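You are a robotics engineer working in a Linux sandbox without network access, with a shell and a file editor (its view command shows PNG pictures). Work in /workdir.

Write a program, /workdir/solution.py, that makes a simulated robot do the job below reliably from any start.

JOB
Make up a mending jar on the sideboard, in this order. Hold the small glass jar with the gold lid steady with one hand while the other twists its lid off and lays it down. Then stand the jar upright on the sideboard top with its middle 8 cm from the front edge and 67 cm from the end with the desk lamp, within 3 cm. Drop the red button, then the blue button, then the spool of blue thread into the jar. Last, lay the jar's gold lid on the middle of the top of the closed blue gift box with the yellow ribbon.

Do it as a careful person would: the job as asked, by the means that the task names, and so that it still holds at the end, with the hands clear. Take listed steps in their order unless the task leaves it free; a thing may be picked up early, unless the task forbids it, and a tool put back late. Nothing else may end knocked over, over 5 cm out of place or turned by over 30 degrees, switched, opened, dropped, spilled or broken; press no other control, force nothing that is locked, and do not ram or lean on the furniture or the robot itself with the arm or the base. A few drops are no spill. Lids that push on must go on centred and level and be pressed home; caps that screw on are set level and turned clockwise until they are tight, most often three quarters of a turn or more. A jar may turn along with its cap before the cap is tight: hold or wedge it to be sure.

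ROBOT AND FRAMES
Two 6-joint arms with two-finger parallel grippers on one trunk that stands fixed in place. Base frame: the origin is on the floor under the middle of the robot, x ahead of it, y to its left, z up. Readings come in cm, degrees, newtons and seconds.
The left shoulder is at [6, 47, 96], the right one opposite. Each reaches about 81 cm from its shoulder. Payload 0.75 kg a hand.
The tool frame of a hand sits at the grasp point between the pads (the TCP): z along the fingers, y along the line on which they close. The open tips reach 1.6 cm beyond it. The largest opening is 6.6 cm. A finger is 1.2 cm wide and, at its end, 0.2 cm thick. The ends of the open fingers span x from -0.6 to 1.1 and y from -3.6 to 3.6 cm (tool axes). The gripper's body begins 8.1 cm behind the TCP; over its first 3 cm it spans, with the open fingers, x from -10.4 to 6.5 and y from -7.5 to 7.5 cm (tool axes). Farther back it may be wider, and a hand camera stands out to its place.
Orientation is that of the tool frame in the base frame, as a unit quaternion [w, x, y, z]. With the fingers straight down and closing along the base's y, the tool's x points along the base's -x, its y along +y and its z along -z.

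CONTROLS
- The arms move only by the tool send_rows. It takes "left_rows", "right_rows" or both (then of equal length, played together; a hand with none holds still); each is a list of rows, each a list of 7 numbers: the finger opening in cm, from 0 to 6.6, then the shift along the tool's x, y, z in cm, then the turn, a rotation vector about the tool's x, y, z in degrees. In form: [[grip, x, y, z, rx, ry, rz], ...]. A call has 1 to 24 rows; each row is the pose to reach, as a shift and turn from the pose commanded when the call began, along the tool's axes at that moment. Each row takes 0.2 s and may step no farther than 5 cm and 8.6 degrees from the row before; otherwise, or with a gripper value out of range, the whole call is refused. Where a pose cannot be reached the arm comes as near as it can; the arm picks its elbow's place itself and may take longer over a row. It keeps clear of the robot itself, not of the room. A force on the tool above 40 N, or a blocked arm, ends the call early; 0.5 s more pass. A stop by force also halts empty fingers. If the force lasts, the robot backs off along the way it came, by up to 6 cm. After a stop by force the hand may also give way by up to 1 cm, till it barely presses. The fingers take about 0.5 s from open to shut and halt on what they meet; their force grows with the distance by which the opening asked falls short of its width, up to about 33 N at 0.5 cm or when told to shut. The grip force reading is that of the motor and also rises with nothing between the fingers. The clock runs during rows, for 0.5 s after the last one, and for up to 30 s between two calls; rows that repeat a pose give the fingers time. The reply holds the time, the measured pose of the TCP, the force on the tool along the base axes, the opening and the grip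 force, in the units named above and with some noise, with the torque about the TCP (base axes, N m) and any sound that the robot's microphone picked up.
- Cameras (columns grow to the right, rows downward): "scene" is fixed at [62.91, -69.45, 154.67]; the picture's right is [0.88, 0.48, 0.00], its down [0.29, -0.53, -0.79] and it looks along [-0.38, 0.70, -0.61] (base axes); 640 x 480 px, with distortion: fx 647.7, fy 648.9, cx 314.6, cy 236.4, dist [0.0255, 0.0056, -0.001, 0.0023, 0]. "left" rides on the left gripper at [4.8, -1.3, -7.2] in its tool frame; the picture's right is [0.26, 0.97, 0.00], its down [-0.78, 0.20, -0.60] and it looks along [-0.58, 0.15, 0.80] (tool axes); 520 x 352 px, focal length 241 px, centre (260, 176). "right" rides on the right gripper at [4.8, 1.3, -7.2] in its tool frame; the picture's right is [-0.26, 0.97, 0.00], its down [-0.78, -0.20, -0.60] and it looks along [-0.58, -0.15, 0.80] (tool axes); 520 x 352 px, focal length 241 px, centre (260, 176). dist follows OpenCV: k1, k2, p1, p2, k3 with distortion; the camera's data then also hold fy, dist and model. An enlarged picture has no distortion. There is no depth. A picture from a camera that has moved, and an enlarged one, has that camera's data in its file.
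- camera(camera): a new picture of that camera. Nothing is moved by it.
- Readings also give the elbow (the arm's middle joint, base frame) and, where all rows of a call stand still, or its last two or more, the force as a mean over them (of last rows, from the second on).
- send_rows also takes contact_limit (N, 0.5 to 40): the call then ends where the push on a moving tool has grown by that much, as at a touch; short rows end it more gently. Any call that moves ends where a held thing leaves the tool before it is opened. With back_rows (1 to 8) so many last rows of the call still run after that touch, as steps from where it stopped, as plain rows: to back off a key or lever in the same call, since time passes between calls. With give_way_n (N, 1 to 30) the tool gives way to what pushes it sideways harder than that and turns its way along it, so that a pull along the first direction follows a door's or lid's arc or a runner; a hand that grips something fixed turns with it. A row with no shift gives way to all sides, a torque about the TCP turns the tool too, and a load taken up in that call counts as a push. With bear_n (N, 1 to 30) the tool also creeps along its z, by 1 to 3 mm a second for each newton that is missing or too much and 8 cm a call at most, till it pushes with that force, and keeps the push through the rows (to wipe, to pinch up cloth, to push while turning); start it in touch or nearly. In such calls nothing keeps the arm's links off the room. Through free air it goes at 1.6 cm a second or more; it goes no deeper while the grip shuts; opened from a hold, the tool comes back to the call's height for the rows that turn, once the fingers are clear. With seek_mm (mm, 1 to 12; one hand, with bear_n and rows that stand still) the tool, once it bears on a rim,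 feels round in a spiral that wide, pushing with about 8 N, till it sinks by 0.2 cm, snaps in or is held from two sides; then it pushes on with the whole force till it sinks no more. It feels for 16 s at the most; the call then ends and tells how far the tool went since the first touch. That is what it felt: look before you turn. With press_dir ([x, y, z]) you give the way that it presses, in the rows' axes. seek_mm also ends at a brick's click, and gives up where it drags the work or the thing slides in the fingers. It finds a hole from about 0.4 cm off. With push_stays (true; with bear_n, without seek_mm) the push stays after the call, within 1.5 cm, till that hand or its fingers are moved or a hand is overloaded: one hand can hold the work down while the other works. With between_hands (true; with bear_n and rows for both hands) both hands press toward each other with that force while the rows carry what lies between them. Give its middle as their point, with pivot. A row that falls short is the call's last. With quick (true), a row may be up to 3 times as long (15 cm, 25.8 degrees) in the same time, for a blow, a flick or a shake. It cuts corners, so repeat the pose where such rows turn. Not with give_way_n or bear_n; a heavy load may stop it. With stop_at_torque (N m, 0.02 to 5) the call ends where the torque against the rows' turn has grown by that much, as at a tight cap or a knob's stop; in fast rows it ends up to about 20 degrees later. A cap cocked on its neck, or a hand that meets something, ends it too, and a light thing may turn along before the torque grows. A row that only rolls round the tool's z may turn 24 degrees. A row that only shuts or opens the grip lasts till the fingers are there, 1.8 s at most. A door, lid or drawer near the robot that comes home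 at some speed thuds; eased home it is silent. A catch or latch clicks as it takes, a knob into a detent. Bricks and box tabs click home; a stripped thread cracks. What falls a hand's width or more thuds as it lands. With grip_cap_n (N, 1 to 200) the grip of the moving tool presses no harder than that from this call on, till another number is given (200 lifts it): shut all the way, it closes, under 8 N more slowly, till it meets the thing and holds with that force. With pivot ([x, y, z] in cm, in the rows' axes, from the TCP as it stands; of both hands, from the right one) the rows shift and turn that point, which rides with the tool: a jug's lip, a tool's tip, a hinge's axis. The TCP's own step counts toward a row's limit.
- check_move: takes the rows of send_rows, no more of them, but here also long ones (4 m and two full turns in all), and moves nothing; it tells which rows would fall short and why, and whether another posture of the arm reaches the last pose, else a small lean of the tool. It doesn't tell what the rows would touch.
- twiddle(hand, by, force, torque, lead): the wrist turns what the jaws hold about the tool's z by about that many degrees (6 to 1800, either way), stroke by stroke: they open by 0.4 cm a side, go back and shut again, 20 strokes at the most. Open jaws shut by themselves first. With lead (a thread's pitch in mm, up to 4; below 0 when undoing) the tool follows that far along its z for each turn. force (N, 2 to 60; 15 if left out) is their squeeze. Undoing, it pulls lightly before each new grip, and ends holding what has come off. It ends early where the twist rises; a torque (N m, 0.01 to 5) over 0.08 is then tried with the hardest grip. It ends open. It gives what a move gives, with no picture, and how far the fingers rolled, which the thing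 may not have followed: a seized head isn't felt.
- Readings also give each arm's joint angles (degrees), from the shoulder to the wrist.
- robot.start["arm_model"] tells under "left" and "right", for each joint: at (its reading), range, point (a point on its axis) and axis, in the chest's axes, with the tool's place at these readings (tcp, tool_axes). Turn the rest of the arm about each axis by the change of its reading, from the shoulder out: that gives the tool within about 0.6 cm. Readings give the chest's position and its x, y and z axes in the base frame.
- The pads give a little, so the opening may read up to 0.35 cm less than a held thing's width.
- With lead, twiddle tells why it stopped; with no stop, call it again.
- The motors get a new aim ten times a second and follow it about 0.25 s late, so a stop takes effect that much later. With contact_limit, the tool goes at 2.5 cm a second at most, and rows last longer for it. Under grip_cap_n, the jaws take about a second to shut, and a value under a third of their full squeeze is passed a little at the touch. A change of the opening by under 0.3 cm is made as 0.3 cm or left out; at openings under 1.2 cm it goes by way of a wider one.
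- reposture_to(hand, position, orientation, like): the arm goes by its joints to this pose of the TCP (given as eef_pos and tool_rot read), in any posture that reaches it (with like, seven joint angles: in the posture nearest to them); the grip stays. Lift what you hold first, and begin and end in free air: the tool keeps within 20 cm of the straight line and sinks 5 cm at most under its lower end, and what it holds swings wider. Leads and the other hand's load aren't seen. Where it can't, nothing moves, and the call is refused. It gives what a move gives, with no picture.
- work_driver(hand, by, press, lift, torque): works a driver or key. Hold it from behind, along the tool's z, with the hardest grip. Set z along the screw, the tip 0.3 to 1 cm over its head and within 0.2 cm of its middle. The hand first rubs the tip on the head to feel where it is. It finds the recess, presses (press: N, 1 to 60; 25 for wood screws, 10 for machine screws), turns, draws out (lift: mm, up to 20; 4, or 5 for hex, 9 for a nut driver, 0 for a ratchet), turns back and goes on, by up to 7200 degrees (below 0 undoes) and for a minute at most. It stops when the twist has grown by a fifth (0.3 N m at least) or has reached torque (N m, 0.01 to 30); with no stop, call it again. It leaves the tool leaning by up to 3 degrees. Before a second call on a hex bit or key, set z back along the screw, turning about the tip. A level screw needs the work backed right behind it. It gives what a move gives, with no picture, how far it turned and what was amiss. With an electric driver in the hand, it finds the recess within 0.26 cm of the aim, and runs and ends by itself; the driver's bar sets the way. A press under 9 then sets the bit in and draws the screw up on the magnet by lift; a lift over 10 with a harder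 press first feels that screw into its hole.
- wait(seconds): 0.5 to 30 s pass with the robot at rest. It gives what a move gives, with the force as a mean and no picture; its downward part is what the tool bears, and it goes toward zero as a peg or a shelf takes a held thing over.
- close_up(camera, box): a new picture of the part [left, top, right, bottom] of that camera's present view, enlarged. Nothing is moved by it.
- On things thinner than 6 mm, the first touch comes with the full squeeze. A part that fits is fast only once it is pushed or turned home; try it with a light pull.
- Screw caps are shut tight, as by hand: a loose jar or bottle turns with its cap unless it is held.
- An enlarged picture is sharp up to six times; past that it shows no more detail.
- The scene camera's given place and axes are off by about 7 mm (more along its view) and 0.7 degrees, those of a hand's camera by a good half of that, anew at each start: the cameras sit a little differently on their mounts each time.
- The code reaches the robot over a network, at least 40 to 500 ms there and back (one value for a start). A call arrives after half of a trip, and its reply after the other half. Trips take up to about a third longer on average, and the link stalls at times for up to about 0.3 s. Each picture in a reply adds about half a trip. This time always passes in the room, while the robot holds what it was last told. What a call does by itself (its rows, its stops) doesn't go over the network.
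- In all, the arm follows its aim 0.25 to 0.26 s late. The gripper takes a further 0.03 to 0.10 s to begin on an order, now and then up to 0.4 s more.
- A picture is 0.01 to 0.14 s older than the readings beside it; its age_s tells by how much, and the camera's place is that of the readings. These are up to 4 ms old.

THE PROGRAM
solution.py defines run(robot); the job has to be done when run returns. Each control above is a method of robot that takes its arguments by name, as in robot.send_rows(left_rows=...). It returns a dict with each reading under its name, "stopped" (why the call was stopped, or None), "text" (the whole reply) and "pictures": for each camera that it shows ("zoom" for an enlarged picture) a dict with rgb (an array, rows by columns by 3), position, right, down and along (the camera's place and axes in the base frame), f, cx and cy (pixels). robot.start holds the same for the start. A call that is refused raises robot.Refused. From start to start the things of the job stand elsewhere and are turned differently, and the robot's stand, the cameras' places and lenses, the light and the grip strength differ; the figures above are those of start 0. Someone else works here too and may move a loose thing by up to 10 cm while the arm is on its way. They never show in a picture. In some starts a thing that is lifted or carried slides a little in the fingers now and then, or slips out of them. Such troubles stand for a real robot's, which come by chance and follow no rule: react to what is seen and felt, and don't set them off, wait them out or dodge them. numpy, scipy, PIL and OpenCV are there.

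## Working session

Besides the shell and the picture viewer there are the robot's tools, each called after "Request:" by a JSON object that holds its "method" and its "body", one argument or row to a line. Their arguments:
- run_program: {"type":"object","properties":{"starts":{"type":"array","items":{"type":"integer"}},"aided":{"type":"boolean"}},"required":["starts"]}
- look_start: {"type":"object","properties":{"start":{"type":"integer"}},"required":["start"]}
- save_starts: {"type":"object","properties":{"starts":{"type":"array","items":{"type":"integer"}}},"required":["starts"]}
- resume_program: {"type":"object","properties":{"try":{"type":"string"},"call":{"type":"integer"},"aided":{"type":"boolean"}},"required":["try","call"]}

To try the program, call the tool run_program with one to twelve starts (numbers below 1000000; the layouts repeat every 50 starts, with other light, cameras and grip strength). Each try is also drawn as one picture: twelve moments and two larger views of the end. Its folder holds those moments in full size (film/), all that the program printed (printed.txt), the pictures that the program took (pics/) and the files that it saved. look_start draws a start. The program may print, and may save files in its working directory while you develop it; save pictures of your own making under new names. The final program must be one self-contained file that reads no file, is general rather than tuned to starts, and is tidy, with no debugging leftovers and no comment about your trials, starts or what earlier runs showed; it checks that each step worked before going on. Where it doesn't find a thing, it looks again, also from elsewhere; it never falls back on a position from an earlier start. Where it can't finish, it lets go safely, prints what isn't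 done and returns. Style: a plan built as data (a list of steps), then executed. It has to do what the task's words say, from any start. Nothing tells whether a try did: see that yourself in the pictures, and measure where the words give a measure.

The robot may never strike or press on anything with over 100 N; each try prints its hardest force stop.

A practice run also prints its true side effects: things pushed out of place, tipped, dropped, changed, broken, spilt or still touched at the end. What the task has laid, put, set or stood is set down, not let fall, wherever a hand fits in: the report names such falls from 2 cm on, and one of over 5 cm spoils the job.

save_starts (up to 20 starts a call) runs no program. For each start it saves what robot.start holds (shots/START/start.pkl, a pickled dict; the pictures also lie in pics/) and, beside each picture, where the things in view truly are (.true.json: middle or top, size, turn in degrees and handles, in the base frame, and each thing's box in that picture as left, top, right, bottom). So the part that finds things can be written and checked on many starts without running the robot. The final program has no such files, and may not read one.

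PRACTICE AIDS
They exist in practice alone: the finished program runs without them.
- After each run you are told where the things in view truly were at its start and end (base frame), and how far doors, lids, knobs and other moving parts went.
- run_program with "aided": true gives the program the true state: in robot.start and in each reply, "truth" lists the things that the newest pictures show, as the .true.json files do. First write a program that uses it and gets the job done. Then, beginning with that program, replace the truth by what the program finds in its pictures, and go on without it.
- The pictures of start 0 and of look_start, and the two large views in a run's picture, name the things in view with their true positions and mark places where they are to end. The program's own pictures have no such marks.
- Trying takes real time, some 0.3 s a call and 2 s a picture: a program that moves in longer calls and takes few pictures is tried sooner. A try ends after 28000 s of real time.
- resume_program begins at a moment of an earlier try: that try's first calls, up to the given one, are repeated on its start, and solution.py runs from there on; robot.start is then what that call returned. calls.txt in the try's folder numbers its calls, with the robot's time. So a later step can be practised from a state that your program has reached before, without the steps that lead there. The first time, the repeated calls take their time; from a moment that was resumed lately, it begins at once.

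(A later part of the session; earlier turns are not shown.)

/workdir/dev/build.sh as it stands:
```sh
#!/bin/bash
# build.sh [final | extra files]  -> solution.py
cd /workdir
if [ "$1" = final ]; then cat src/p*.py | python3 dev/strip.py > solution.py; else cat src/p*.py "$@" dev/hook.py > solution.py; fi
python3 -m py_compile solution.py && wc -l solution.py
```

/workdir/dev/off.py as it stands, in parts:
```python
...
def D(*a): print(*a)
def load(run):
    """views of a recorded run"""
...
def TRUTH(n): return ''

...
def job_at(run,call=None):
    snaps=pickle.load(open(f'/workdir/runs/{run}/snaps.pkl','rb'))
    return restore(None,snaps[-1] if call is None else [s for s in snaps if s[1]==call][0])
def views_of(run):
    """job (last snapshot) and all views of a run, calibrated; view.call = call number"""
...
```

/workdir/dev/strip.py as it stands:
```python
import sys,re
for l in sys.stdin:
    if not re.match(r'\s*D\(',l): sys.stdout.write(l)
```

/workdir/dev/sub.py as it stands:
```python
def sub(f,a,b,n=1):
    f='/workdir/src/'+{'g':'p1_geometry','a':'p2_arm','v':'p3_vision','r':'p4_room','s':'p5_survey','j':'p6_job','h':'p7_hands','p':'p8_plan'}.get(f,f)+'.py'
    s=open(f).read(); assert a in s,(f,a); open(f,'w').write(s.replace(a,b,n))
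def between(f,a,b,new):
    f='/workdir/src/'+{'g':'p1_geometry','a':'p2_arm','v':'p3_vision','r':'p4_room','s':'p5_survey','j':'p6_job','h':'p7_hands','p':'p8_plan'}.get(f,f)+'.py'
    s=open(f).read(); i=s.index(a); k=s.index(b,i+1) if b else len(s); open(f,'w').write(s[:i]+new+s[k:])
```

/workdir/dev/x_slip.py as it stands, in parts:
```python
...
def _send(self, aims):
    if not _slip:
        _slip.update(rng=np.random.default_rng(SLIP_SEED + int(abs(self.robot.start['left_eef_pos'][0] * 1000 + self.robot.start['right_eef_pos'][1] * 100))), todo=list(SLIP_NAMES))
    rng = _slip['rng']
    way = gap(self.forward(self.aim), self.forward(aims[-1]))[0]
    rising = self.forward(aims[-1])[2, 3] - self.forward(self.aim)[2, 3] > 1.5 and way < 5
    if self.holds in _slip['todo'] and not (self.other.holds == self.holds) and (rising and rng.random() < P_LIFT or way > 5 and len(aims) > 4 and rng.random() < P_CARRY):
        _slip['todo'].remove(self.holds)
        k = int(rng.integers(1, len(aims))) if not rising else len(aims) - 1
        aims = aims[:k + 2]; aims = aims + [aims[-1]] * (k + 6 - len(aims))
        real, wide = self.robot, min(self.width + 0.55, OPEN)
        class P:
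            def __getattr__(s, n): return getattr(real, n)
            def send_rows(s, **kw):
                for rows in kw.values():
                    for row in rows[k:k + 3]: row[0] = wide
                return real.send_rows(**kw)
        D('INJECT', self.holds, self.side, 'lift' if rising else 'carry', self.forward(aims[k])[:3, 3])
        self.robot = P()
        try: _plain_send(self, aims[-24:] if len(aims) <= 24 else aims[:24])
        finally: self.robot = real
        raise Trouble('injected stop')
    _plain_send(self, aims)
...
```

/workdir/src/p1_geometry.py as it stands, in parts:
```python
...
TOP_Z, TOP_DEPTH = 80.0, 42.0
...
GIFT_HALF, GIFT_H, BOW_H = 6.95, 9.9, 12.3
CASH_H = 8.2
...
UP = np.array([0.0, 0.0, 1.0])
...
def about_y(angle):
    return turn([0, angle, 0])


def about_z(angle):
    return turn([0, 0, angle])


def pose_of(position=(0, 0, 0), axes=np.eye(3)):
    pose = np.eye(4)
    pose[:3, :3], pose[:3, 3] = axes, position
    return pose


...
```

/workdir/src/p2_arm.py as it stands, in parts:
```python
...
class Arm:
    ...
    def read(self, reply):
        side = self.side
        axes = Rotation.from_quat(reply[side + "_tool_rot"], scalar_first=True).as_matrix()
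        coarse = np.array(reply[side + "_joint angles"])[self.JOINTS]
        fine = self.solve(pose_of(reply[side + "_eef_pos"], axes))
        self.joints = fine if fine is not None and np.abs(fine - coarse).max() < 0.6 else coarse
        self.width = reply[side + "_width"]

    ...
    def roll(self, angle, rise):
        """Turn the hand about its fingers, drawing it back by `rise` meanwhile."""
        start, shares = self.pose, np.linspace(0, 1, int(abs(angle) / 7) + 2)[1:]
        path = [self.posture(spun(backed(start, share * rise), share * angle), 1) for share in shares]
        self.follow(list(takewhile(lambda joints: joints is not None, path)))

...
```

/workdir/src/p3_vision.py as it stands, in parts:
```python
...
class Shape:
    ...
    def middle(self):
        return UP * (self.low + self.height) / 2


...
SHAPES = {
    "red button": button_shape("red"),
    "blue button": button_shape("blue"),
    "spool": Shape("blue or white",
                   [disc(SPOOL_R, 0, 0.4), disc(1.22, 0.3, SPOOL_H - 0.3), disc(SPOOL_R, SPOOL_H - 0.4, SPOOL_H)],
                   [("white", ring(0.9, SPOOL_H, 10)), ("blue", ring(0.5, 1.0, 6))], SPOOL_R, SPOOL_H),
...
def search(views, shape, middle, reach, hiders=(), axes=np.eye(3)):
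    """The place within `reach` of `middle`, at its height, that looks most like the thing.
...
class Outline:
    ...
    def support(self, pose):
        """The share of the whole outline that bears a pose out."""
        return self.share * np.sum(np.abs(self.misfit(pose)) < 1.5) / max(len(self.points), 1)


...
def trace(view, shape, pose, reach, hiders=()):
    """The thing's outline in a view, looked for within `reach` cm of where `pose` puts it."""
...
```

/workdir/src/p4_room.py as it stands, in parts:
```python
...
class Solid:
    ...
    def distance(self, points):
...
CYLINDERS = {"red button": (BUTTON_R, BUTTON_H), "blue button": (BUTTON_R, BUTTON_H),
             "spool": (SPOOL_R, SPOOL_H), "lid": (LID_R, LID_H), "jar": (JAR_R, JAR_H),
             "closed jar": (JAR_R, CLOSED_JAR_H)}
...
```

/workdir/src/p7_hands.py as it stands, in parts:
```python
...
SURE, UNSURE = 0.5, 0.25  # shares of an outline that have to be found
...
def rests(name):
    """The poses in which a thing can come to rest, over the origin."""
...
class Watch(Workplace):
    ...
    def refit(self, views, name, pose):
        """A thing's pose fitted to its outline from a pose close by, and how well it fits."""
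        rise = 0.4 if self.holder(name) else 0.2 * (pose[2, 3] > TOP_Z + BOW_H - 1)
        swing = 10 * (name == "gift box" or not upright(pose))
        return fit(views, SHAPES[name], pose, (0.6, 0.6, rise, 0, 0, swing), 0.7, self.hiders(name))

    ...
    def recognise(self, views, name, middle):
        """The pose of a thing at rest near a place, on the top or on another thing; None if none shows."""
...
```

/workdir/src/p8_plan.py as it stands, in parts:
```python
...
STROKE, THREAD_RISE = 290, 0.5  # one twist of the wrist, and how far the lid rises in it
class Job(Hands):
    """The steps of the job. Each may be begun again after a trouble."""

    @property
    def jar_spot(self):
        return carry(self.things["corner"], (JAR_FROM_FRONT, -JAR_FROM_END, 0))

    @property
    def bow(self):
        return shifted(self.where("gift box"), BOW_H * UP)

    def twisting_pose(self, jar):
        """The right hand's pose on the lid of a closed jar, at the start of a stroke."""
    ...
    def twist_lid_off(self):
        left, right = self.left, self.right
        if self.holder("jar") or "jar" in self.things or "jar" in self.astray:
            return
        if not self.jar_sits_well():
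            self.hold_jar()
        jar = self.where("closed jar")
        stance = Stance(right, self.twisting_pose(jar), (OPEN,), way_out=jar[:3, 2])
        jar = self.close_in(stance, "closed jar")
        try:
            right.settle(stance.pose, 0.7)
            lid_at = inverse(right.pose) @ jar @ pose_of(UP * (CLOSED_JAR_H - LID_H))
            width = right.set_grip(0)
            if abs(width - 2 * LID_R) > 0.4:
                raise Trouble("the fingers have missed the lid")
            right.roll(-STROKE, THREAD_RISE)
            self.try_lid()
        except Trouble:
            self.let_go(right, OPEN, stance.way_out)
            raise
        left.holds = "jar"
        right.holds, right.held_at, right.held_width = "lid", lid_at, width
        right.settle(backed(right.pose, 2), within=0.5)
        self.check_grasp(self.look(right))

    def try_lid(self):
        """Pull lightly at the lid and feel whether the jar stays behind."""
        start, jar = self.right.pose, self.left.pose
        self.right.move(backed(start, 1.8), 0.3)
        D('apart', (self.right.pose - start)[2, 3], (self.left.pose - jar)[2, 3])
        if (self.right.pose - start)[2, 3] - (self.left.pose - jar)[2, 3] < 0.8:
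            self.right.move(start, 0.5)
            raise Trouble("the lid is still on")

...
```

```bash
cd /workdir; cat dev/hook.py dev/sub.py dev/d.sh dev/r.py dev/resume.sh dev/x_stop.py; ls runs | tail -20; cat runs/027_start110/dbg.txt | cut -c1-200 | grep -v settle | sed -n 1,90p
```

```text
# ---- DEV ONLY
import pickle as _pickle, time as _time, traceback as _tb
np.set_printoptions(precision=2, suppress=True, linewidth=200)
class _Rec:
    def __init__(s, robot):
        s._r = robot; s.start = robot.start; s.Refused = robot.Refused; s.log = []; s.truth = {}
        s._note(robot.start)
    def _note(s, r):
        for t in r.get('truth') or []:
            s.truth.setdefault(t['name'], []).append(t)
    def __getattr__(s, name):
        f = getattr(s._r, name)
        def g(**kw):
            r = f(**kw); s.log.append((name, kw, r)); s._note(r)
            if r.get('stopped'): D('STOP', len(s.log), name, r['stopped'])
            return r
        return g
_LINES = []
def D(*a):
    _LINES.append(' '.join(str(x) for x in a))
_run = run
def run(robot):
    rec = _Rec(robot); t = _time.process_time()
    globals()['REC'] = rec
    try:
        _run(rec)
    except Exception:
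        D(_tb.format_exc()); print(_tb.format_exc()[-200:])
    finally:
        D('cpu', round(_time.process_time() - t), 'calls', len(rec.log))
        open('dbg.txt', 'w').write('\n'.join(_LINES) + '\n')
        _pickle.dump((robot.start, rec.log), open('rec.pkl', 'wb')); _pickle.dump(_SNAPS, open('snaps.pkl', 'wb'))
def TRUTH(name):
    key = {'red button': 'coat button', 'blue button': 'coat button', 'spool': 'thread spool', 'lid': 'small honey jar lid', 'jar': 'small honey jar', 'closed jar': 'small honey jar', 'gift box': 'gift box'}[name]
    for _, _, r in REC.log[::-1]:
        if r.get('pictures'):
            return [(t['centre'][:2], t['foot_top_z'][0], t['tilt']) for t in r.get('truth') or [] if t['name'] == key]

_SNAPS = []
def SNAP(job, what):
    import copy
    arms = {a.side: {k: v for k, v in a.__dict__.items() if k not in ('robot', 'other', 'errors', 'on_slip')} for a in (job.left, job.right)}
    rest = {k: v for k, v in job.__dict__.items() if k not in ('robot', 'left', 'right', 'scene', 'places')}
    if rest['bare'] is not None: rest['bare'] = rest['bare'].astype(np.float16)
    _SNAPS.append(copy.deepcopy((what, len(REC.log) + globals().get('CALL0', 0), arms, job.scene.mount, rest)))
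    return _SNAPS[-1][1]
def sub(f,a,b,n=1):
    f='/workdir/src/'+{'g':'p1_geometry','a':'p2_arm','v':'p3_vision','r':'p4_room','s':'p5_survey','j':'p6_job','h':'p7_hands','p':'p8_plan'}.get(f,f)+'.py'
    s=open(f).read(); assert a in s,(f,a); open(f,'w').write(s.replace(a,b,n))
def between(f,a,b,new):
    f='/workdir/src/'+{'g':'p1_geometry','a':'p2_arm','v':'p3_vision','r':'p4_room','s':'p5_survey','j':'p6_job','h':'p7_hands','p':'p8_plan'}.get(f,f)+'.py'
    s=open(f).read(); i=s.index(a); k=s.index(b,i+1) if b else len(s); open(f,'w').write(s[:i]+new+s[k:])
#!/bin/bash
# d.sh run [from-pattern]
grep -v '   settle' /workdir/runs/$1/dbg.txt | sed -n "/${2:-== hold}/,\$p" | sed -E 's/np.float(64|32)//g; s/array//g; s/ +/ /g' | cut -c1-${3:-190}
# summary of runs: r.py NNN
import sys,glob,pickle,re,numpy as np
for d in sorted(glob.glob(f'/workdir/runs/{sys.argv[1]}_start*'),key=lambda d:int(d.split('start')[1])):
    L=open(d+'/dbg.txt').read().split('\n');step=''
    out=[]
    for l in L:
        if l.startswith('=='): step=l[3:18]
        if l.startswith(('TROUBLE','STOP','Traceback','MOVED','dragged','INJECT','recognise')): out.append(f'[{step}] '+l[:130])
    rooms=[(m[1][:4],m[2],float(m[3]),m[4]) for l in L if (m:=re.match(r"pick (.*) \('(.).*\d, np.float\d+\((.*?)\), np.float\d+\((.*)\), array",l))]
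    weak=[f'{m[1]}:{m[2]}' for l in L if (m:=re.match(r"(?:spot|grasp) (.*?) \[.*\] (?:[\d.]+ )?(0\.[0-3]\d*) \[",l))]
    print(d.split('/')[-1],L[-2],' '.join(f'{a}:{b}{c}' for a,b,c,e in rooms),'| weak',*weak);[print('   ',o) for o in out[:int(sys.argv[2]) if len(sys.argv)>2 else 6]]
#!/bin/bash
# resume.sh run call -> solution.py that goes on from the snapshot taken at that call
cd /workdir
python3 - "$1" "$2" <<'P'
import sys,pickle,zlib,base64
snap=[s for s in pickle.load(open(f'runs/{sys.argv[1]}/snaps.pkl','rb')) if s[1]==int(sys.argv[2])][0]
blob=base64.b64encode(zlib.compress(pickle.dumps(snap))).decode()
open('dev/_res.py','w').write(open('dev/restore.py').read()+f"""
CALL0 = {snap[1]}
def run(robot):
    import pickle,zlib,base64
    snap = pickle.loads(zlib.decompress(base64.b64decode('{blob}')))
    execute(restore(robot, snap), PLAN[[p[0] for p in PLAN].index(snap[0]):])
""")
P
dev/build.sh dev/_res.py $3

PLAN = PLAN[:5]
021_start62
021_start65
021_start66
022_start14
023_start14
024_start67
024_start69
024_start70
024_start71
024_start74
024_start75
024_start78
024_start79
025_start69
026_start75
026_start79
027_start100
027_start104
027_start110
027_start111
== survey the sideboard 0
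travel left [ 16.33  32.25 114.  ] 1 2.5 4.2 [ 55. -31. 103.   0. 108.   0.]
travel right [ 16.33 -32.27 114.  ] 1 2.5 4.2 [ 55. -31. 103.  -0. 108.   0.]
travel left [ 17.14  29.93 108.  ] 1 2.3 4.0 [ 77. -23. 112. -21. 104. 122.]
travel left [ 49.54  27.06 108.  ] 1 1.4 3.1 [  21.   21.   58.    8.   95. -114.]
travel left [ 35.99  13.1  108.  ] 1 1.3 3.0 [49. 16. 65. -1. 94. 42.]
travel left [ 10.16  12.22 108.  ] 1 1.7 3.4 [ 97.  -6.  97. -25.  86.  83.]
travel left [ 37.56  17.62 108.  ] 1 0.8 2.5 [ 38.   7.  79.  11.  84. -78.]
travel left [ 18.72  15.78 108.  ] 1 1.5 3.2 [ 69. -20. 110.  -2.  65.   6.]
travel left [ 16.33  32.25 114.  ] 1 2.0 3.7 [ 55. -31. 103.  -0. 108.   0.]
travel right [ 14.25  -7.61 108.  ] 1 2.5 4.2 [ 87.   3.  85. -19.  85.  69.]
travel right [ 20.18 -12.99 108.  ] 1 1.7 3.4 [ 69. -17. 109.  -3.  58.   6.]
travel right [ 25.93 -13.33 108.  ] 1 1.0 2.7 [ 51.  -6.  97.  18.  72. -13.]
travel right [ 22.97 -14.24 108.  ] 1 0.9 2.6 [ 70. -15. 108. -15.  62.  -3.]
travel right [ 24.75  -8.92 108.  ] 1 1.4 3.1 [64. 10. 74. -0. 91.  2.]
travel right [ 16.33 -32.27 114.  ] 1 1.5 3.2 [ 55. -31. 103.  -0. 108.   0.]
gift box [39.91 17.53 80.  ] 8.0
closed jar [39.7  17.88 92.3 ] 9.9
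red button [37.3  -1.92 80.  ] 12.4
spool [37.85 -9.67 80.  ] 9.8
blue button [25.15  1.08 80.  ] 9.4
calib [ 0.19  0.12 -0.01 -0.3  -0.04  0.41] [ 0.13  0.1  -0.65  0.42  0.63  0.32] [ 0.18  0.03  0.04 -0.34 -0.06  0.64] [-0.21  0.03  0.92 -0.49  0.03  0.04]
cash box 0.7298108
till 0.43955183
{'gift box': (array([40.02, 17.89, 80.  ]), np.float64(-0.2)), 'closed jar': (array([40.03, 17.91, 92.18]), np.float64(0.0)), 'red button': (array([37.72, -1.98, 80.  ]), np.float64(0.0)), 'spool': (a
== see that the small things can be got at 42
ahead red button 1.5
ahead blue button 1.69
ahead spool 1.77
== hold the jar steady 42
pick closed jar ('left', array([39.56, 17.91, 94.56]), np.float64(85.0), 6.6, np.float64(1.5), np.float64(1.22), array([-0.68,  0.  ,  0.74]))
travel left [34.83 17.91 99.72] 1 0.0 1.4 [  73.   10.  130. -100.   75.  -39.]
spot closed jar [39.92 17.87 92.34] [-0.11 -0.05  0.16] 0.93 [([40.0, 18.0], 92.3, 0)]
spot closed jar [39.9  17.89 92.28] [-0.02  0.02 -0.07] 0.92 [([40.0, 18.0], 92.3, 0)]
width 5.43 [ 0.11 -0.08 -0.12]
lift [0. 0. 2.] [0. 0. 0. 0.]
grasp closed jar [-0.03  0.01  0.01] 0.1 0.9 [39.82 17.99 94.27] [([39.9, 18.1], 94.3, 0)]
release closed jar (array([35.36, -8.47, 95.32]), np.float64(1.7), np.float64(0.73), array([-0.77,  0.64,  0.08]))
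travel left [35.36 -8.47 95.32] 1 -0.2 0.8 [  72.   36.   95. -133.   46.  -34.]
grasp closed jar [-0.    0.   -0.01] 0.0 0.65 [35.72 -8.78 93.28] [([35.8, -8.7], 93.3, 0)]
== twist its lid off 62
travel right [ 35.7   -8.68 107.16] 1 2.5 4.2 [ 52.  28.  47.  -0. 105. 145.]
spot closed jar [35.75 -8.75 93.89] [0.03 0.11 0.18] 0.92 [([35.8, -8.8], 93.7, 1)]
spot closed jar [35.69 -8.73 94.01] [-0.    0.15  0.19] 0.97 [([35.8, -8.8], 93.8, 1)]
apart 2.0203293918036707 0.07992451806576639
grasp lid [-0.03 -0.04 -0.03] 0.4 0.68 [ 35.46  -8.42 103.53] [([35.4, -8.6], 103.4, 1)]
== lay the lid down 80
release lid (array([ 37.7 , -20.78,  81.83]), np.float64(2.0), np.float64(0.92), array([ 0.01, -0.  ,  1.  ]))
travel right [ 37.7  -20.78  83.83] 33 0.2 1.2 [  39.   22.  104.    1.   54. -118.]
INJECT lid right carry [ 34.64 -15.02 107.28]
TROUBLE the lid has slipped out of the fingers 82
== lay the lid down 82
grasp jar [-0.23 -0.06  0.  ] 0.7 0.43 [35.68 -8.86 94.03] [([35.4, -8.5], 94.2, 1)]
travel right [ 16.33 -32.27 114.  ] 1 2.2 3.9 [ 55. -31. 103.  -0. 108.   0.]
travel right [ 29.35 -18.77 106.  ] 1 2.5 4.2 [50.  1. 89.  0. 90.  3.]
travel right [ 30.49 -32.73 106.  ] 1 2.5 4.2 [ 18. -21. 114.  18.  79. -67.]
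travel right [ 27.93  -9.45 106.  ] 1 1.0 2.7 [ 64.  11.  77.  -8.  87. 116.]
  guess lid 0.86 [48.39 -5.82 82.57] [ 0.26 -0.97  0.  ] 0.05
  guess lid 0.69 [47.36 -7.8  82.57] [ 0.59 -0.81  0.  ] 0.35
  guess lid 0.66 [48.82 -5.42 82.57] [-0.05 -1.    0.  ] 0.05
  guess lid 0.65 [51.04 -5.86 82.57] [-0.26 -0.97  0.  ] 0.03
  guess lid 0.61 [42.63  8.89 82.57] [0.98 0.18 0.  ] 0.43
  guess lid 0.56 [46.83 -8.22 82.57] [ 0.69 -0.72  0.  ] 0.39
recognise lid [42.63  8.89 82.57] [0.98 0.18 0.  ] 0.43 []
travel right [ 28.37 -37.57 106.  ] 1 0.5 2.2 [ 23. -22. 112.   0.  90.   4.]
travel right [ 22.6  -50.33 106.  ] 1 2.5 4.2 [-35. -40. 126.  20.  93. -88.]
travel right [ 31.65 -28.74 106.  ] 1 2.5 4.2 [ 41. -12. 104.  -9.  84. 123.]
  guess lid 0.69 [ 46.91 -54.47  82.57] [0.01 1.   0.  ] 0.67
  guess lid 0.69 [ 46.98 -54.49  82.57] [-0.02  1.    0.  ] 0.61
  guess lid 0.69 [ 46.99 -54.48  82.57] [-0.03  1.    0.  ] 0.61
  guess lid 0.69 [ 46.96 -48.63  82.57] [-0.13 -0.99  0.  ] 0.61
  guess lid 0.69 [ 47.03 -48.68  82.57] [-0.18 -0.98  0.  ] 0.59
  guess lid 0.68 [ 47.07 -48.74  82.57] [-0.21 -0.98  0.  ] 0.59
recognise lid [ 46.91 -54.47  82.57] [0.01 1.   0.  ] 0.67 []
travel right [ 26.96  -4.9  106.  ] 1 0.5 2.2 [64. 23. 57.  0. 99.  2.]
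travel right [ 34.87 -11.32 106.  ] 1 0.5 2.2 [ 44.  11.  79.  16.  79. -54.]
travel right [ 22.79  -0.33 106.  ] 1 -0.1 1.6 [ 73.  24.  57.  -8.  93. 111.]
  guess lid 2.19 [40.96 15.81 92.43] [-0.98 -0.22  0.  ] 1.49
  guess lid 2.12 [40.97 15.8  92.43] [-0.98 -0.21  0.  ] 1.48
  guess lid 2.09 [39.39 15.45 92.44] [0.97 0.22 0.  ] 1.49
  guess lid 2.03 [39.37 15.46 92.46] [0.98 0.21 0.  ] 1.49
  guess lid 1.9 [39.39 15.44 92.44] [0.97 0.24 0.  ] 1.42
  guess lid 1.87 [40.96 15.83 92.43] [-0.97 -0.24  0.  ] 1.45
recognise lid [39.37 15.46 92.46] [0.98 0.21 0.  ] 1.49 []
== stand the jar on its spot 118
pick jar ('right', array([35.66, -8.63, 99.1 ]), np.float64(19.0), 6.6, np.float64(1.1), np.float64(-1.06), array([-0.28, -0.18,  0.94]))
travel right [ 33.71  -9.89 105.7 ] 5 0.8 2.5 [57.  8. 82. -8. 72. 18.]
spot jar [35.35 -8.7  95.01] [-0.37  0.15  0.41] 0.9 [([35.4, -8.4], 94.7, 2)]
spot jar [35.37 -8.69 94.92] [-0.35  0.16  0.31] 0.77 [([35.4, -8.4], 94.8, 2)]
width 5.43 [-0.05  0.04 -0.03]
```

```bash
cd /workdir; dev/d.sh 027_start100 '== lay the lid down' 170 | grep -v '   touch' | sed -n 1,75p
```

```text
== lay the lid down 79
release lid (([ 48.28, -22.82, 81.84]), (1.4), (0.95), ([ 0.03, -0. , 1. ]))
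travel right [ 48.28 -22.82 83.84] 15 -0.1 0.9 [29. 35. 81. 1. 65. 33.]
INJECT lid right carry [ 43.27 -15.72 102.55]
TROUBLE the lid has slipped out of the fingers 81
== lay the lid down 81
grasp closed jar [ 0.24 -0.07 -0.22] 3.8 0.28 [ 42.36 -14.73 91.1 ] [([42.8, -15.4], 90.9, 1)]
travel right [ 41.59 -14.24 104.96] 1 0.6 2.3 [ 44. 26. 56. -4. 98. 147.]
spot closed jar [ 42.95 -14.83 91.55] [ 0.6 -0.03 0.57] 0.82 [([42.8, -15.4], 90.7, 1)]
spot closed jar [ 42.92 -14.96 91.42] [ 0.58 -0.16 0.47] 0.52 [([42.8, -15.4], 90.7, 1)]
TROUBLE the closed jar has slid in the fingers 102
== lay the lid down 102
grasp closed jar [ 0.79 -0.2 -0.28] 2.7 0.25 [ 42.47 -14.31 91.47] [([42.2, -14.8], 89.2, 25)]
travel right [ 41.82 -14.23 104.52] 1 2.0 3.7 [ 44. 26. 56. -3. 97. 147.]
spot closed jar [ 42.13 -14.13 91.47] [-0.32 0.59 0.82] 0.78 [([42.2, -14.8], 89.2, 25)]
spot closed jar [ 42.11 -14.22 91.45] [-0.32 0.5 0.81] 0.63 [([42.1, -14.8], 89.2, 25)]
apart 1.1296816825871332 0.011147666767385545
grasp lid [-0.02 0.02 -0.14] 12.7 0.6 [ 41.34 -13.94 100.5 ] [([42.0, -14.5], 100.0, 9)]
release lid (([ 44.43, -27.57, 81.63]), (1.2), (1.1), ([0.09, 0.2 , 0.97]))
travel right [ 44.43 -27.57 83.63] 25 -0.2 0.4 [ 30. 32. 89. -8. 70. -32.]
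grasp lid [ 0.01 0. -0. ] 2.6 0.73 [ 44.17 -27.79 81.66] [([44.6, -28.3], 81.3, 5)]
 touch 0.35 [0.11 0.01 0.19]
spot lid [ 44.53 -27.73 80. ] [0.12 0.09 0. ] 1.0 [([44.9, -28.3], 80.0, 0)]
== stand the jar on its spot 138
pick jar ('right', ([ 42.17, -14.58, 95.19]), (24.0), 6.6, (0.8), (-0.69), ([-0.27, -0.31, 0.91]))
travel right [ 40.27 -16.73 101.57] 19 0.0 1.4 [ 40. 4. 97. 4. 55. -19.]
spot jar [ 42.85 -14.92 90.41] [ 0.47 -0.17 -0.24] 0.22 [([42.1, -14.8], 89.3, 25)]
TROUBLE the jar is not where it was 142
== stand the jar on its spot 142
grasp jar [-0.49 -0.1 -1.58] 29.6 0.47 [ 41.2 -13.59 90.32] [([42.1, -14.8], 89.3, 25)]
pick jar ('right', ([ 42.8 , -14.84, 94.35]), (31.0), 6.6, (1.8), (-0.54), ([ 0.16, -0.48, 0.86]))
travel right [ 43.89 -18.23 100.37] 1 0.7 2.4 [ 25. 19. 80. 31. 79. -28.]
spot jar [ 40.3 -13.64 91.12] [-0.88 0.02 0.8 ] 1.0 [([42.1, -14.8], 89.3, 25)]
spot jar [ 40.25 -13.62 91.03] [-0.92 0.03 0.71] 1.0 [([42.1, -14.8], 89.3, 25)]
width 5.38 [ 0. -0.01 -0.18]
travel left [ 16.31 32.29 114.01] 8 -0.0 1.4 [ 55. -31. 103. 0. 108. -0.]
grasp jar [ 0.12 0.05 -0.1 ] 1.0 0.62 [ 40.14 -13.84 90.61] [([42.1, -14.9], 88.9, 25)]
release jar (([41.67, 0.14, 84.37]), (3.3), (-0.72), ([-0.14, -0.25, 0.96]))
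travel right [41.67 0.14 86.37] 1 0.2 1.2 [52. 42. 64. 3. 57. -9.]
grasp jar [-0.09 -0. 0.06] 0.7 0.68 [41.66 -0. 81.98] [([42.5, -0.5], 81.8, 2)]
 touch 0.35 [0.22 0.15 0.07]
spot jar [41.86 0.29 80. ] [0.06 0.08 0. ] 1.0 [([42.6, -0.2], 80.0, 0)]
== drop the red button into the jar 178
pick red button ('right', ([34.77, 0.25, 81.74]), (20.0), 4.4, (1.7), (0.28), ([-0.24, -0.24, 0.94]))
travel right [33.07 -1.44 88.31] 1 -0.2 1.5 [61. 28. 87. -8. 46. 21.]
spot red button [34.83 0.23 80. ] [ 0.02 -0.05 0. ] 1.0 [([35.6, -0.2], 80.0, 0), ([41.6, -7.3], 80.0, 0)]
spot red button [34.79 0.23 80. ] [-0.04 -0. 0. ] 1.0 [([35.6, -0.2], 80.0, 0), ([41.6, -7.3], 80.0, 0)]
 touch 0.35 [ 0.03 -0.02 0.1 ]
width 2.64 [ 0.25 -0.12 0.1 ]
lift [0. 0. 2.] [0. 0. 0. 0.]
grasp red button [ 0.21 0.05 -0.3 ] 0.0 0.72 [34.72 0.16 82.25] [([35.7, -0.1], 82.0, 1), ([41.6, -7.3], 80.0, 0)]
release red button (([42.09, 0.44, 89.61]), (1.5), (0.12), ([-0.24, -0.24, 0.94]))
travel right [42.09 0.44 89.61] 10 -0.3 0.7 [54. 39. 64. -3. 57. 10.]
INJECT red button right carry [39.72 0.02 90.47]
TROUBLE the red button has slipped out of the fingers 197
== drop the red button into the jar 197
travel right [ 16.31 -32.23 114.01] 1 0.0 1.0 [ 55. -31. 103. 0. 108. -0.]
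travel left [ 33.67 8.8 106. ] 1 2.5 4.2 [ 54. 24. 57. -0. 100. 2.]
spot jar [41.76 0.38 80. ] [-0.1 0.09 0. ] 1.0 [([42.6, -0.2], 80.0, 0)]
in jar red button 0.0
travel left [ 39.27 17.19 106. ] 1 2.5 4.2 [ 35. 8. 82. 16. 78. -54.]
spot jar [41.81 0.37 80. ] [ 0.05 -0.01 0. ] 0.72 [([42.6, -0.2], 80.0, 0)]
in jar red button 0.0
travel left [ 30.03 3.92 106. ] 1 2.5 4.2 [ 64. 24. 58. -8. 92. 111.]
spot jar [41.75 0.34 80. ] [-0.06 -0.03 0. ] 1.0 [([42.6, -0.2], 80.0, 0)]
in jar red button 0.0
travel left [ 16.31 32.29 114.01] 1 2.5 4.2 [ 55. -31. 103. -0. 108. -0.]
travel left [ 32.29 8.05 106. ] 1 2.5 4.2 [56. 23. 57. -0. 99. 2.]
travel left [ 37.55 17.14 106. ] 1 2.5 4.2 [ 36. 6. 85. 16. 77. -55.]
travel left [ 28.44 3.14 106. ] 1 2.5 4.2 [ 66. 23. 58. -8. 92. 111.]
 guess red button 3.71 [37.14 0.08 80. ] [0. 0. 1.] 3.86
recognise red button [37.14 0.08 80. ] [0. 0. 1.] 3.86 [([37.9, -0.4], 80.0, 0), ([41.6, -7.3], 80.0, 0)]
pick red button ('right', ([37.09, 0.08, 81.74]), (20.0), 4.4, (1.4), (0.48), ([-0.34, -0.03, 0.94]))
travel left [ 16.31 32.29 114.01] 1 2.5 4.2 [ 55. -31. 103. 0. 108. -0.]
travel right [34.7 -0.13 88.31] 1 1.5 3.2 [ 65. 37. 72. -19. 63. 67.]
```

```bash
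cd /workdir; cat dev/off.py dev/restore.py dev/mv.py dev/mont.py; grep -h '^recognise' runs/02*/dbg.txt | cut -c1-150
```

```text
# offline harness
import sys,pickle,glob,json,os,time
sys.path.insert(0,'/workdir/dev'); from mont import mont; from truth import *
for f in sorted(glob.glob('/workdir/src/p*.py')): exec(compile(open(f).read(),f,'exec'))
np.set_printoptions(precision=2,suppress=True,linewidth=200)
class Fake:
    def __init__(s,st): s.start=st
def start_of(s): return pickle.load(open(f'/workdir/shots/{s}/start.pkl','rb'))
def draw(view,outs=(),pts=(),k=1.):
    im=cv2.resize(view.rgb[...,::-1],None,fx=k,fy=k,interpolation=cv2.INTER_CUBIC).copy()
    for o in outs:
        for u in o.pixels: cv2.circle(im,tuple(int(v) for v in (u*k-.5)*16),12,(0,255,0),-1,cv2.LINE_AA,4)
    for U in pts:
        for u in np.clip(U,-1e3,3e3): cv2.circle(im,tuple(int(v) for v in (u*k-.5)*16),12,(255,0,255),-1,cv2.LINE_AA,4)
    return im
def D(*a): print(*a)
def load(run):
    """views of a recorded run"""
    st,log=pickle.load(open(f'/workdir/runs/{run}/rec.pkl','rb'));rb=Fake(st)
    own={'left':Arm(rb,'left',None),'right':Arm(rb,'right',None),'scene':FixedCamera()}
    views=[View(st['pictures'][c],own[c]) for c in own]
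    for v in views: v.call=0;v.truth=st.get('truth')
    for i,(n,kw,r) in enumerate(log):
        if 'left_eef_pos' in r: own['left'].read(r);own['right'].read(r)
        for k,p in (r.get('pictures') or {}).items():
            v=View(p,own[kw['camera']]);v.call=i+1;v.truth=r.get('truth');views.append(v)
    return own,views,log
def TRUTH(n): return ''

def SNAP(*a): return ''
exec(open('/workdir/dev/restore.py').read())
def job_at(run,call=None):
    snaps=pickle.load(open(f'/workdir/runs/{run}/snaps.pkl','rb'))
    return restore(None,snaps[-1] if call is None else [s for s in snaps if s[1]==call][0])
def views_of(run):
    """job (last snapshot) and all views of a run, calibrated; view.call = call number"""
    job=job_at(run);st,log=pickle.load(open(f'/workdir/runs/{run}/rec.pkl','rb'));own={'left':job.left,'right':job.right,'scene':job.scene};views=[]
    for i,(n,kw,r) in enumerate(log):
        if 'left_eef_pos' in r: job.left.read(r);job.right.read(r)
        for k,p in (r.get('pictures') or {}).items():
            v=View(p,own[kw['camera']]);v.call=i+1;v.truth=r.get('truth');views.append(v)
    return job,views

def restore(robot, snap):
    what, call, arms, mount, rest = snap
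    job = Job.__new__(Job); job.__dict__.update(rest); job.robot = robot
    for side, d in arms.items():
        a = Arm.__new__(Arm); a.__dict__.update(d); a.robot = robot; a.on_slip = job.lose; setattr(job, side, a)
        a.errors = [(a.offsets, (1.2, 0.6, 0.6, 3, 3, 3)), (a.mount, (0.35, 0.35, 0.6, 0.35, 0.35, 0.35))]
    job.left.other, job.right.other = job.right, job.left
    job.scene = FixedCamera(); job.scene.mount[:] = mount
    if job.bare is not None:
        job.bare = job.bare.astype(np.float32); job.places = grid(np.arange(-2, 44, MAP_STEP), np.arange(-140, 0, MAP_STEP), 0)
    return job
# mv.py RUN [name]: when did a thing move (truth at pictures)
import sys,pickle,numpy as np
st,log=pickle.load(open(f'/workdir/runs/{sys.argv[1]}/rec.pkl','rb'));name=sys.argv[2] if len(sys.argv)>2 else 'gift box'
steps=[(s[1],s[0]) for s in pickle.load(open(f'/workdir/runs/{sys.argv[1]}/snaps.pkl','rb'))]
last=None;lc=0;out=[]
for i,(n,kw,r) in enumerate(log):
    T=[t for t in r.get('truth') or [] if t['name']==name] if r.get('pictures') else []
    if T:
        c=(T[0]['centre'],T[0].get('turn',T[0].get('yaw')))
        if c!=last and last: out.append(f"{lc}-{i+1} [{[s for k,s in steps if k<=i][-1][:14]}] {c}")
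        last=c;lc=i+1
print(sys.argv[1],'; '.join(out))
import sys,cv2,numpy as np,glob
def mont(files,out,cols=3,scale=1.0,labels=None):
    ims=[]
    for i,f in enumerate(files):
        im=cv2.imread(f) if isinstance(f,str) else f.copy()
        if scale!=1: im=cv2.resize(im,None,fx=scale,fy=scale,interpolation=cv2.INTER_AREA if scale<1 else cv2.INTER_CUBIC)
        l=labels[i] if labels else (f[-32:] if isinstance(f,str) else '')
        cv2.putText(im,str(l),(3,14),cv2.FONT_HERSHEY_SIMPLEX,0.45,(0,255,255),1)
        ims.append(im)
    h=max(i.shape[0] for i in ims);w=max(i.shape[1] for i in ims)
    rows=(len(ims)+cols-1)//cols
    M=np.zeros((rows*h,cols*w,3),np.uint8)
    for i,im in enumerate(ims):
        r,c=divmod(i,cols);M[r*h:r*h+im.shape[0],c*w:c*w+im.shape[1]]=im
    cv2.imwrite(out,M)
if __name__=='__main__':
    mont(sys.argv[4:],sys.argv[1],int(sys.argv[2]),float(sys.argv[3]))
recognise red button [55.43  8.87 80.  ] [0. 0. 1.] 1.28 [([55.0, 9.1], 80.0, 0), ([31.7, -14.2], 80.0, 0)]
recognise red button [37.14  0.08 80.  ] [0. 0. 1.] 3.86 [([37.9, -0.4], 80.0, 0), ([41.6, -7.3], 80.0, 0)]
recognise blue button [40.77 -6.91 80.  ] [0. 0. 1.] 4.0 [([42.9, 0.0], 80.4, 0), ([41.5, -7.5], 80.0, 0)]
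recognise spool [ 44.71 -15.55  80.  ] [0. 0. 1.] 3.71 [([45.3, -16.1], 80.0, 0)]
recognise lid [43.6   9.36 92.69] [0.72 0.69 0.  ] 0.97 []
recognise red button [31.65  1.84 80.  ] [0. 0. 1.] 3.72 [([32.5, 2.1], 80.0, 0), ([39.9, -15.9], 80.0, 0)]
recognise blue button [ 37.24 -11.38  80.  ] [0. 0. 1.] 2.95 [([37.0, -1.4], 80.4, 0), ([38.3, -11.1], 80.0, 0)]
recognise spool [34.24 -5.93 81.37] [-0.16 -0.99  0.  ] 2.74 [([34.9, -7.8], 79.7, 90)]
recognise lid [44.66 14.63 92.35] [-1.   -0.08  0.  ] 1.25 []
recognise lid [42.63  8.89 82.57] [0.98 0.18 0.  ] 0.43 []
recognise lid [ 46.91 -54.47  82.57] [0.01 1.   0.  ] 0.67 []
recognise lid [39.37 15.46 92.46] [0.98 0.21 0.  ] 1.49 []
recognise red button [35.43  0.81 80.  ] [0. 0. 1.] 3.45 [([35.5, 0.9], 80.0, 0), ([25.5, 1.1], 80.0, 0)]
recognise blue button [25.55  1.12 80.  ] [0. 0. 1.] 3.94 [([32.1, 4.5], 80.4, 0), ([25.6, 1.2], 80.0, 0)]
recognise lid [44.64 11.11 92.16] [0.98 0.18 0.  ] 0.75 []
recognise lid [ 29.31 -57.33  90.77] [-0.96 -0.27  0.  ] 0.59 []
recognise lid [43.9  15.27 92.35] [ 1.   -0.07  0.  ] 0.92 []
recognise blue button [ 34.07 -11.83  80.  ] [0. 0. 1.] 4.0 [([37.2, -1.6], 80.4, 0), ([34.0, -11.7], 80.0, 180)]
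recognise spool [ 40.96 -12.52  81.37] [-0.67 -0.75  0.  ] 3.52 [([39.5, -13.9], 79.8, 90)]
```

```bash
cd /workdir; cat > /tmp/e.py <<'E'
import sys; sys.path.insert(0,'dev')
from sub import *
between('h','def rests(name):','class Watch','''def rests(name):
    """The poses in which a thing can come to rest over the origin, on the top or on another thing."""
    radius, height = CYLINDERS.get(name, (np.inf, 0))
    poses = [pose_of(UP * (TOP_Z + level)) for level in (0, CASH_H, GIFT_H, BOW_H)]
    if height > radius:
        lying = pose_of((-SHAPES[name].middle[2], 0, TOP_Z + radius), about_y(90))
        poses += [pose_of(axes=about_z(yaw)) @ lying for yaw in range(0, 360, 15)]
    return poses


''')
between('h','''        guesses = []
        for level, rest in''','# ---------------------------------------------------------------- handling','''        guesses = []
        for rest in rests(name):
            place, score = search(views, shape, middle * [1, 1, 0] + rest[:3, 3], 24, hiders, rest[:3, :3])
            if place[2] < TOP_Z + 5 or abs(min(solid.distance(place) for solid in solids)) < 1:
                guesses.append((score, pose_of(place, rest[:3, :3])))
        rated = []
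        for score, guess in sorted(guesses, key=lambda each: -each[0])[:6]:
            pose, _ = self.refit(views, name, guess)
            rated.append(([trace(view, shape, pose, 0.1, hiders).support(pose) for view in views], pose))
            D('  guess', name, round(score, 2), pose[:3, 3], pose[:3, 2], np.array(rated[-1][0]))
        supports, pose = max(rated, key=lambda each: sum(each[0]))
        D('recognise', name, pose[:3, 3], pose[:3, 2], np.array(supports), TRUTH(name))
        return pose if sum(supports) > 0.9 and max(supports) > SURE else None


''')
E
python3 /tmp/e.py
cat > /tmp/t.py <<'E'
exec(open('/workdir/dev/off.py').read())
import itertools
for run,name in (('027_start110','lid'),('027_start111','lid'),('027_start104','lid')):
    job,views=views_of(run)
    snaps=pickle.load(open(f'/workdir/runs/{run}/snaps.pkl','rb'))
    c=[s[1] for s in snaps if s[0].startswith('lay the lid down')][1]
    j2=job_at(run,c); job.things=j2.things; job.left.holds=None; job.right.holds=None
    vs=[v for v in views if v.call>c][1:]
    for k in (1,4,7):
        print(run,k); r=job.recognise([vs[0]]+vs[k:k+3],name,job.things['gift box'][:3,3]-[0,10,0])
E
python3 /tmp/t.py 2>&1 | grep -v guess | cut -c1-150
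```

```text
027_start110 1
recognise lid [38.89 13.48 92.31] [0. 0. 1.] [0.22 0.17 0.33 0.  ] 
027_start110 4
recognise lid [40.84 15.9  92.33] [0. 0. 1.] [0.19 0.   0.11 0.  ] 
027_start110 7
recognise lid [39.7  14.34 92.39] [0. 0. 1.] [0.16 0.26 0.22 0.12] 
027_start111 1
recognise lid [53.95 23.6  80.  ] [0. 0. 1.] [0.   0.64 0.   0.  ] 
027_start111 4
recognise lid [43.37 14.89 89.9 ] [0. 0. 1.] [0.3  0.   0.22 0.  ] 
027_start111 7
recognise lid [45.17 11.68 89.9 ] [0. 0. 1.] [0.14 0.17 0.21 0.02] 
027_start104 1
recognise lid [43.23  9.23 91.88] [0. 0. 1.] [0.19 0.23 0.36 0.  ] 
027_start104 4
recognise lid [52.27 19.45 80.  ] [0. 0. 1.] [0.37 0.   0.41 0.  ] 
027_start104 7
recognise lid [49.48 24.48 80.  ] [0. 0. 1.] [0.23 0.   0.   0.23] 
```

```bash
cd /workdir; dev/d.sh 024_start79 '== hold' 170 | grep -v '   touch' | sed -n 1,22p; python3 - <<'E'
import pickle
st,log=pickle.load(open('/workdir/runs/024_start79/rec.pkl','rb'))
for i,(n,kw,r) in enumerate(log[50:70],51):
    if 'left_eef_pos' in r: print(i,n,len(kw.get('left_rows',[])),r['time_s'],r['left_eef_pos'],r['left_width'],r['left_gripper_force'],r['stopped'],[ (t['foot_top_z'],t['tilt']) for t in r.get('truth') or [] if t['name']=='small honey jar' and r.get('pictures')])
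E
```

```text
== hold the jar steady 42
pick closed jar ('left', ([44.27, 8.28, 94.57]), (85.0), 6.6, (1.5), (1.12), ([-1. , 0. , 0.09]))
travel left [37.29 8.28 95.18] 1 1.3 3.0 [ 74. 30. 108. -99. 75. -42.]
spot closed jar [44.66 8.35 92.09] [-0.08 0.06 -0.1 ] 0.57 [([45.0, 8.0], 92.3, 0)]
spot closed jar [44.65 8.34 92.08] [-0.01 -0.01 -0.01] 0.8 [([45.0, 8.0], 92.3, 0)]
width 5.5 [ 0.06 -0. -0.07]
lift [0. 0. 2.] [0.03 0. 0. 0. ]
grasp closed jar [ 0. -0. -0.] 0.0 0.0 [44.49 8.5 94.34] [([44.8, 8.1], 92.3, 1)]
release closed jar (([ 40.14, -12.12, 93.3 ]), (1.7), (0.42), ([-0.86, 0.5 , 0.09]))
travel left [ 40.14 -12.12 93.3 ] 5 0.2 1.2 [ 71. 49. 73. -117. 46. -50.]
grasp closed jar [-0.03 -0. 0. ] 0.3 0.02 [ 40.27 -12.19 90.77] [([40.5, -12.6], 88.6, 0)]
== twist its lid off 61
travel right [ 40.33 -12.34 102.84] 1 1.1 2.8 [ 45. 27. 58. 0. 95. 145.]
spot closed jar [ 40.35 -12.33 88.5 ] [-0.1 -0.08 -2.27] 0.8 [([40.6, -12.5], 88.5, 0)]
spot closed jar [ 40.41 -12.24 88.49] [-0.04 0.01 -2.24] 0.73 [([40.6, -12.5], 88.4, 0)]
STOP 72 send_rows stopped in row 9 (right hand): the arm was blocked (hand on the other arm); the commanded pose is now the measured one
STOP 75 send_rows stopped in row 4 (right hand): the force on the tool passed its limit at 40 N (the readings are from after the stop) (hand on the other arm); the comman
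TROUBLE the lid is still on 75
== twist its lid off 75
travel right [ 39.54 -12.16 108.11] 3 -0.1 0.0 [ 48. 30. 42. -5. 109. 147.]
STOP 76 send_rows stopped in row 11 (right hand): the force on the tool passed its limit at 40 N (the readings are from after the stop) (hand on the other arm); the comma
TROUBLE the right hand was stopped on its way 76
52 send_rows 4 106.6 [44.59, 9.11, 94.14] 6.6 0.0 None []
53 send_rows 1 107.6 [44.67, 9.15, 94.17] 6.6 0.2 None []
54 send_rows 2 109.0 [44.69, 9.18, 94.17] 5.5 33.2 None []
55 send_rows 3 110.5 [44.77, 9.15, 95.63] 5.5 32.7 None []
56 send_rows 1 111.5 [44.63, 9.1, 96.48] 5.61 0.0 None []
57 wait 0 112.7 [44.58, 9.24, 96.53] 4.98 32.8 None []
59 send_rows 14 117.0 [40.83, -11.46, 93.25] 4.98 32.6 None []
60 wait 0 118.2 [40.85, -11.46, 93.23] 4.98 32.8 None []
62 send_rows 0 124.5 [40.93, -11.45, 93.14] 4.98 33.0 None []
63 send_rows 0 126.8 [40.94, -11.45, 93.1] 4.98 32.4 None []
64 send_rows 0 128.1 [40.93, -11.42, 93.07] 4.98 33.0 None []
65 wait 0 129.3 [40.94, -11.42, 93.06] 4.98 33.0 None []
67 send_rows 0 131.3 [40.95, -11.41, 93.03] 4.98 32.9 None []
68 wait 0 132.7 [40.93, -11.42, 93.02] 4.98 33.0 None []
70 send_rows 0 134.7 [40.94, -11.41, 92.99] 4.98 33.1 None []
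```

```bash
cd /workdir; cat > /tmp/e.py <<'E'
import sys; sys.path.insert(0,'dev')
from sub import *
sub('p','''    """The steps of the job. Each may be begun again after a trouble."""
''','''    """The steps of the job. Each may be begun again after a trouble."""

    lid_is_loose = False
''')
sub('p','''            right.roll(-STROKE, THREAD_RISE)
''','''            if not self.lid_is_loose:
                right.roll(-STROKE, THREAD_RISE)
''')
sub('p','''        if (self.right.pose - start)[2, 3] - (self.left.pose - jar)[2, 3] < 0.8:
''','''        self.lid_is_loose = (self.right.pose - start)[2, 3] - (self.left.pose - jar)[2, 3] > 0.8
        if not self.lid_is_loose:
''')
E
python3 /tmp/e.py
cat > dev/x_a.py <<'E'

SLIP_SEED, SLIP_NAMES, P_LIFT, P_CARRY = 1, ("closed jar", "lid", "lid"), 1.0, 0.0
E
sed -i "s/        raise Trouble('injected stop')/        return/" dev/x_slip.py
dev/build.sh dev/x_a.py dev/x_slip.py
```

```text
1956 solution.py
```

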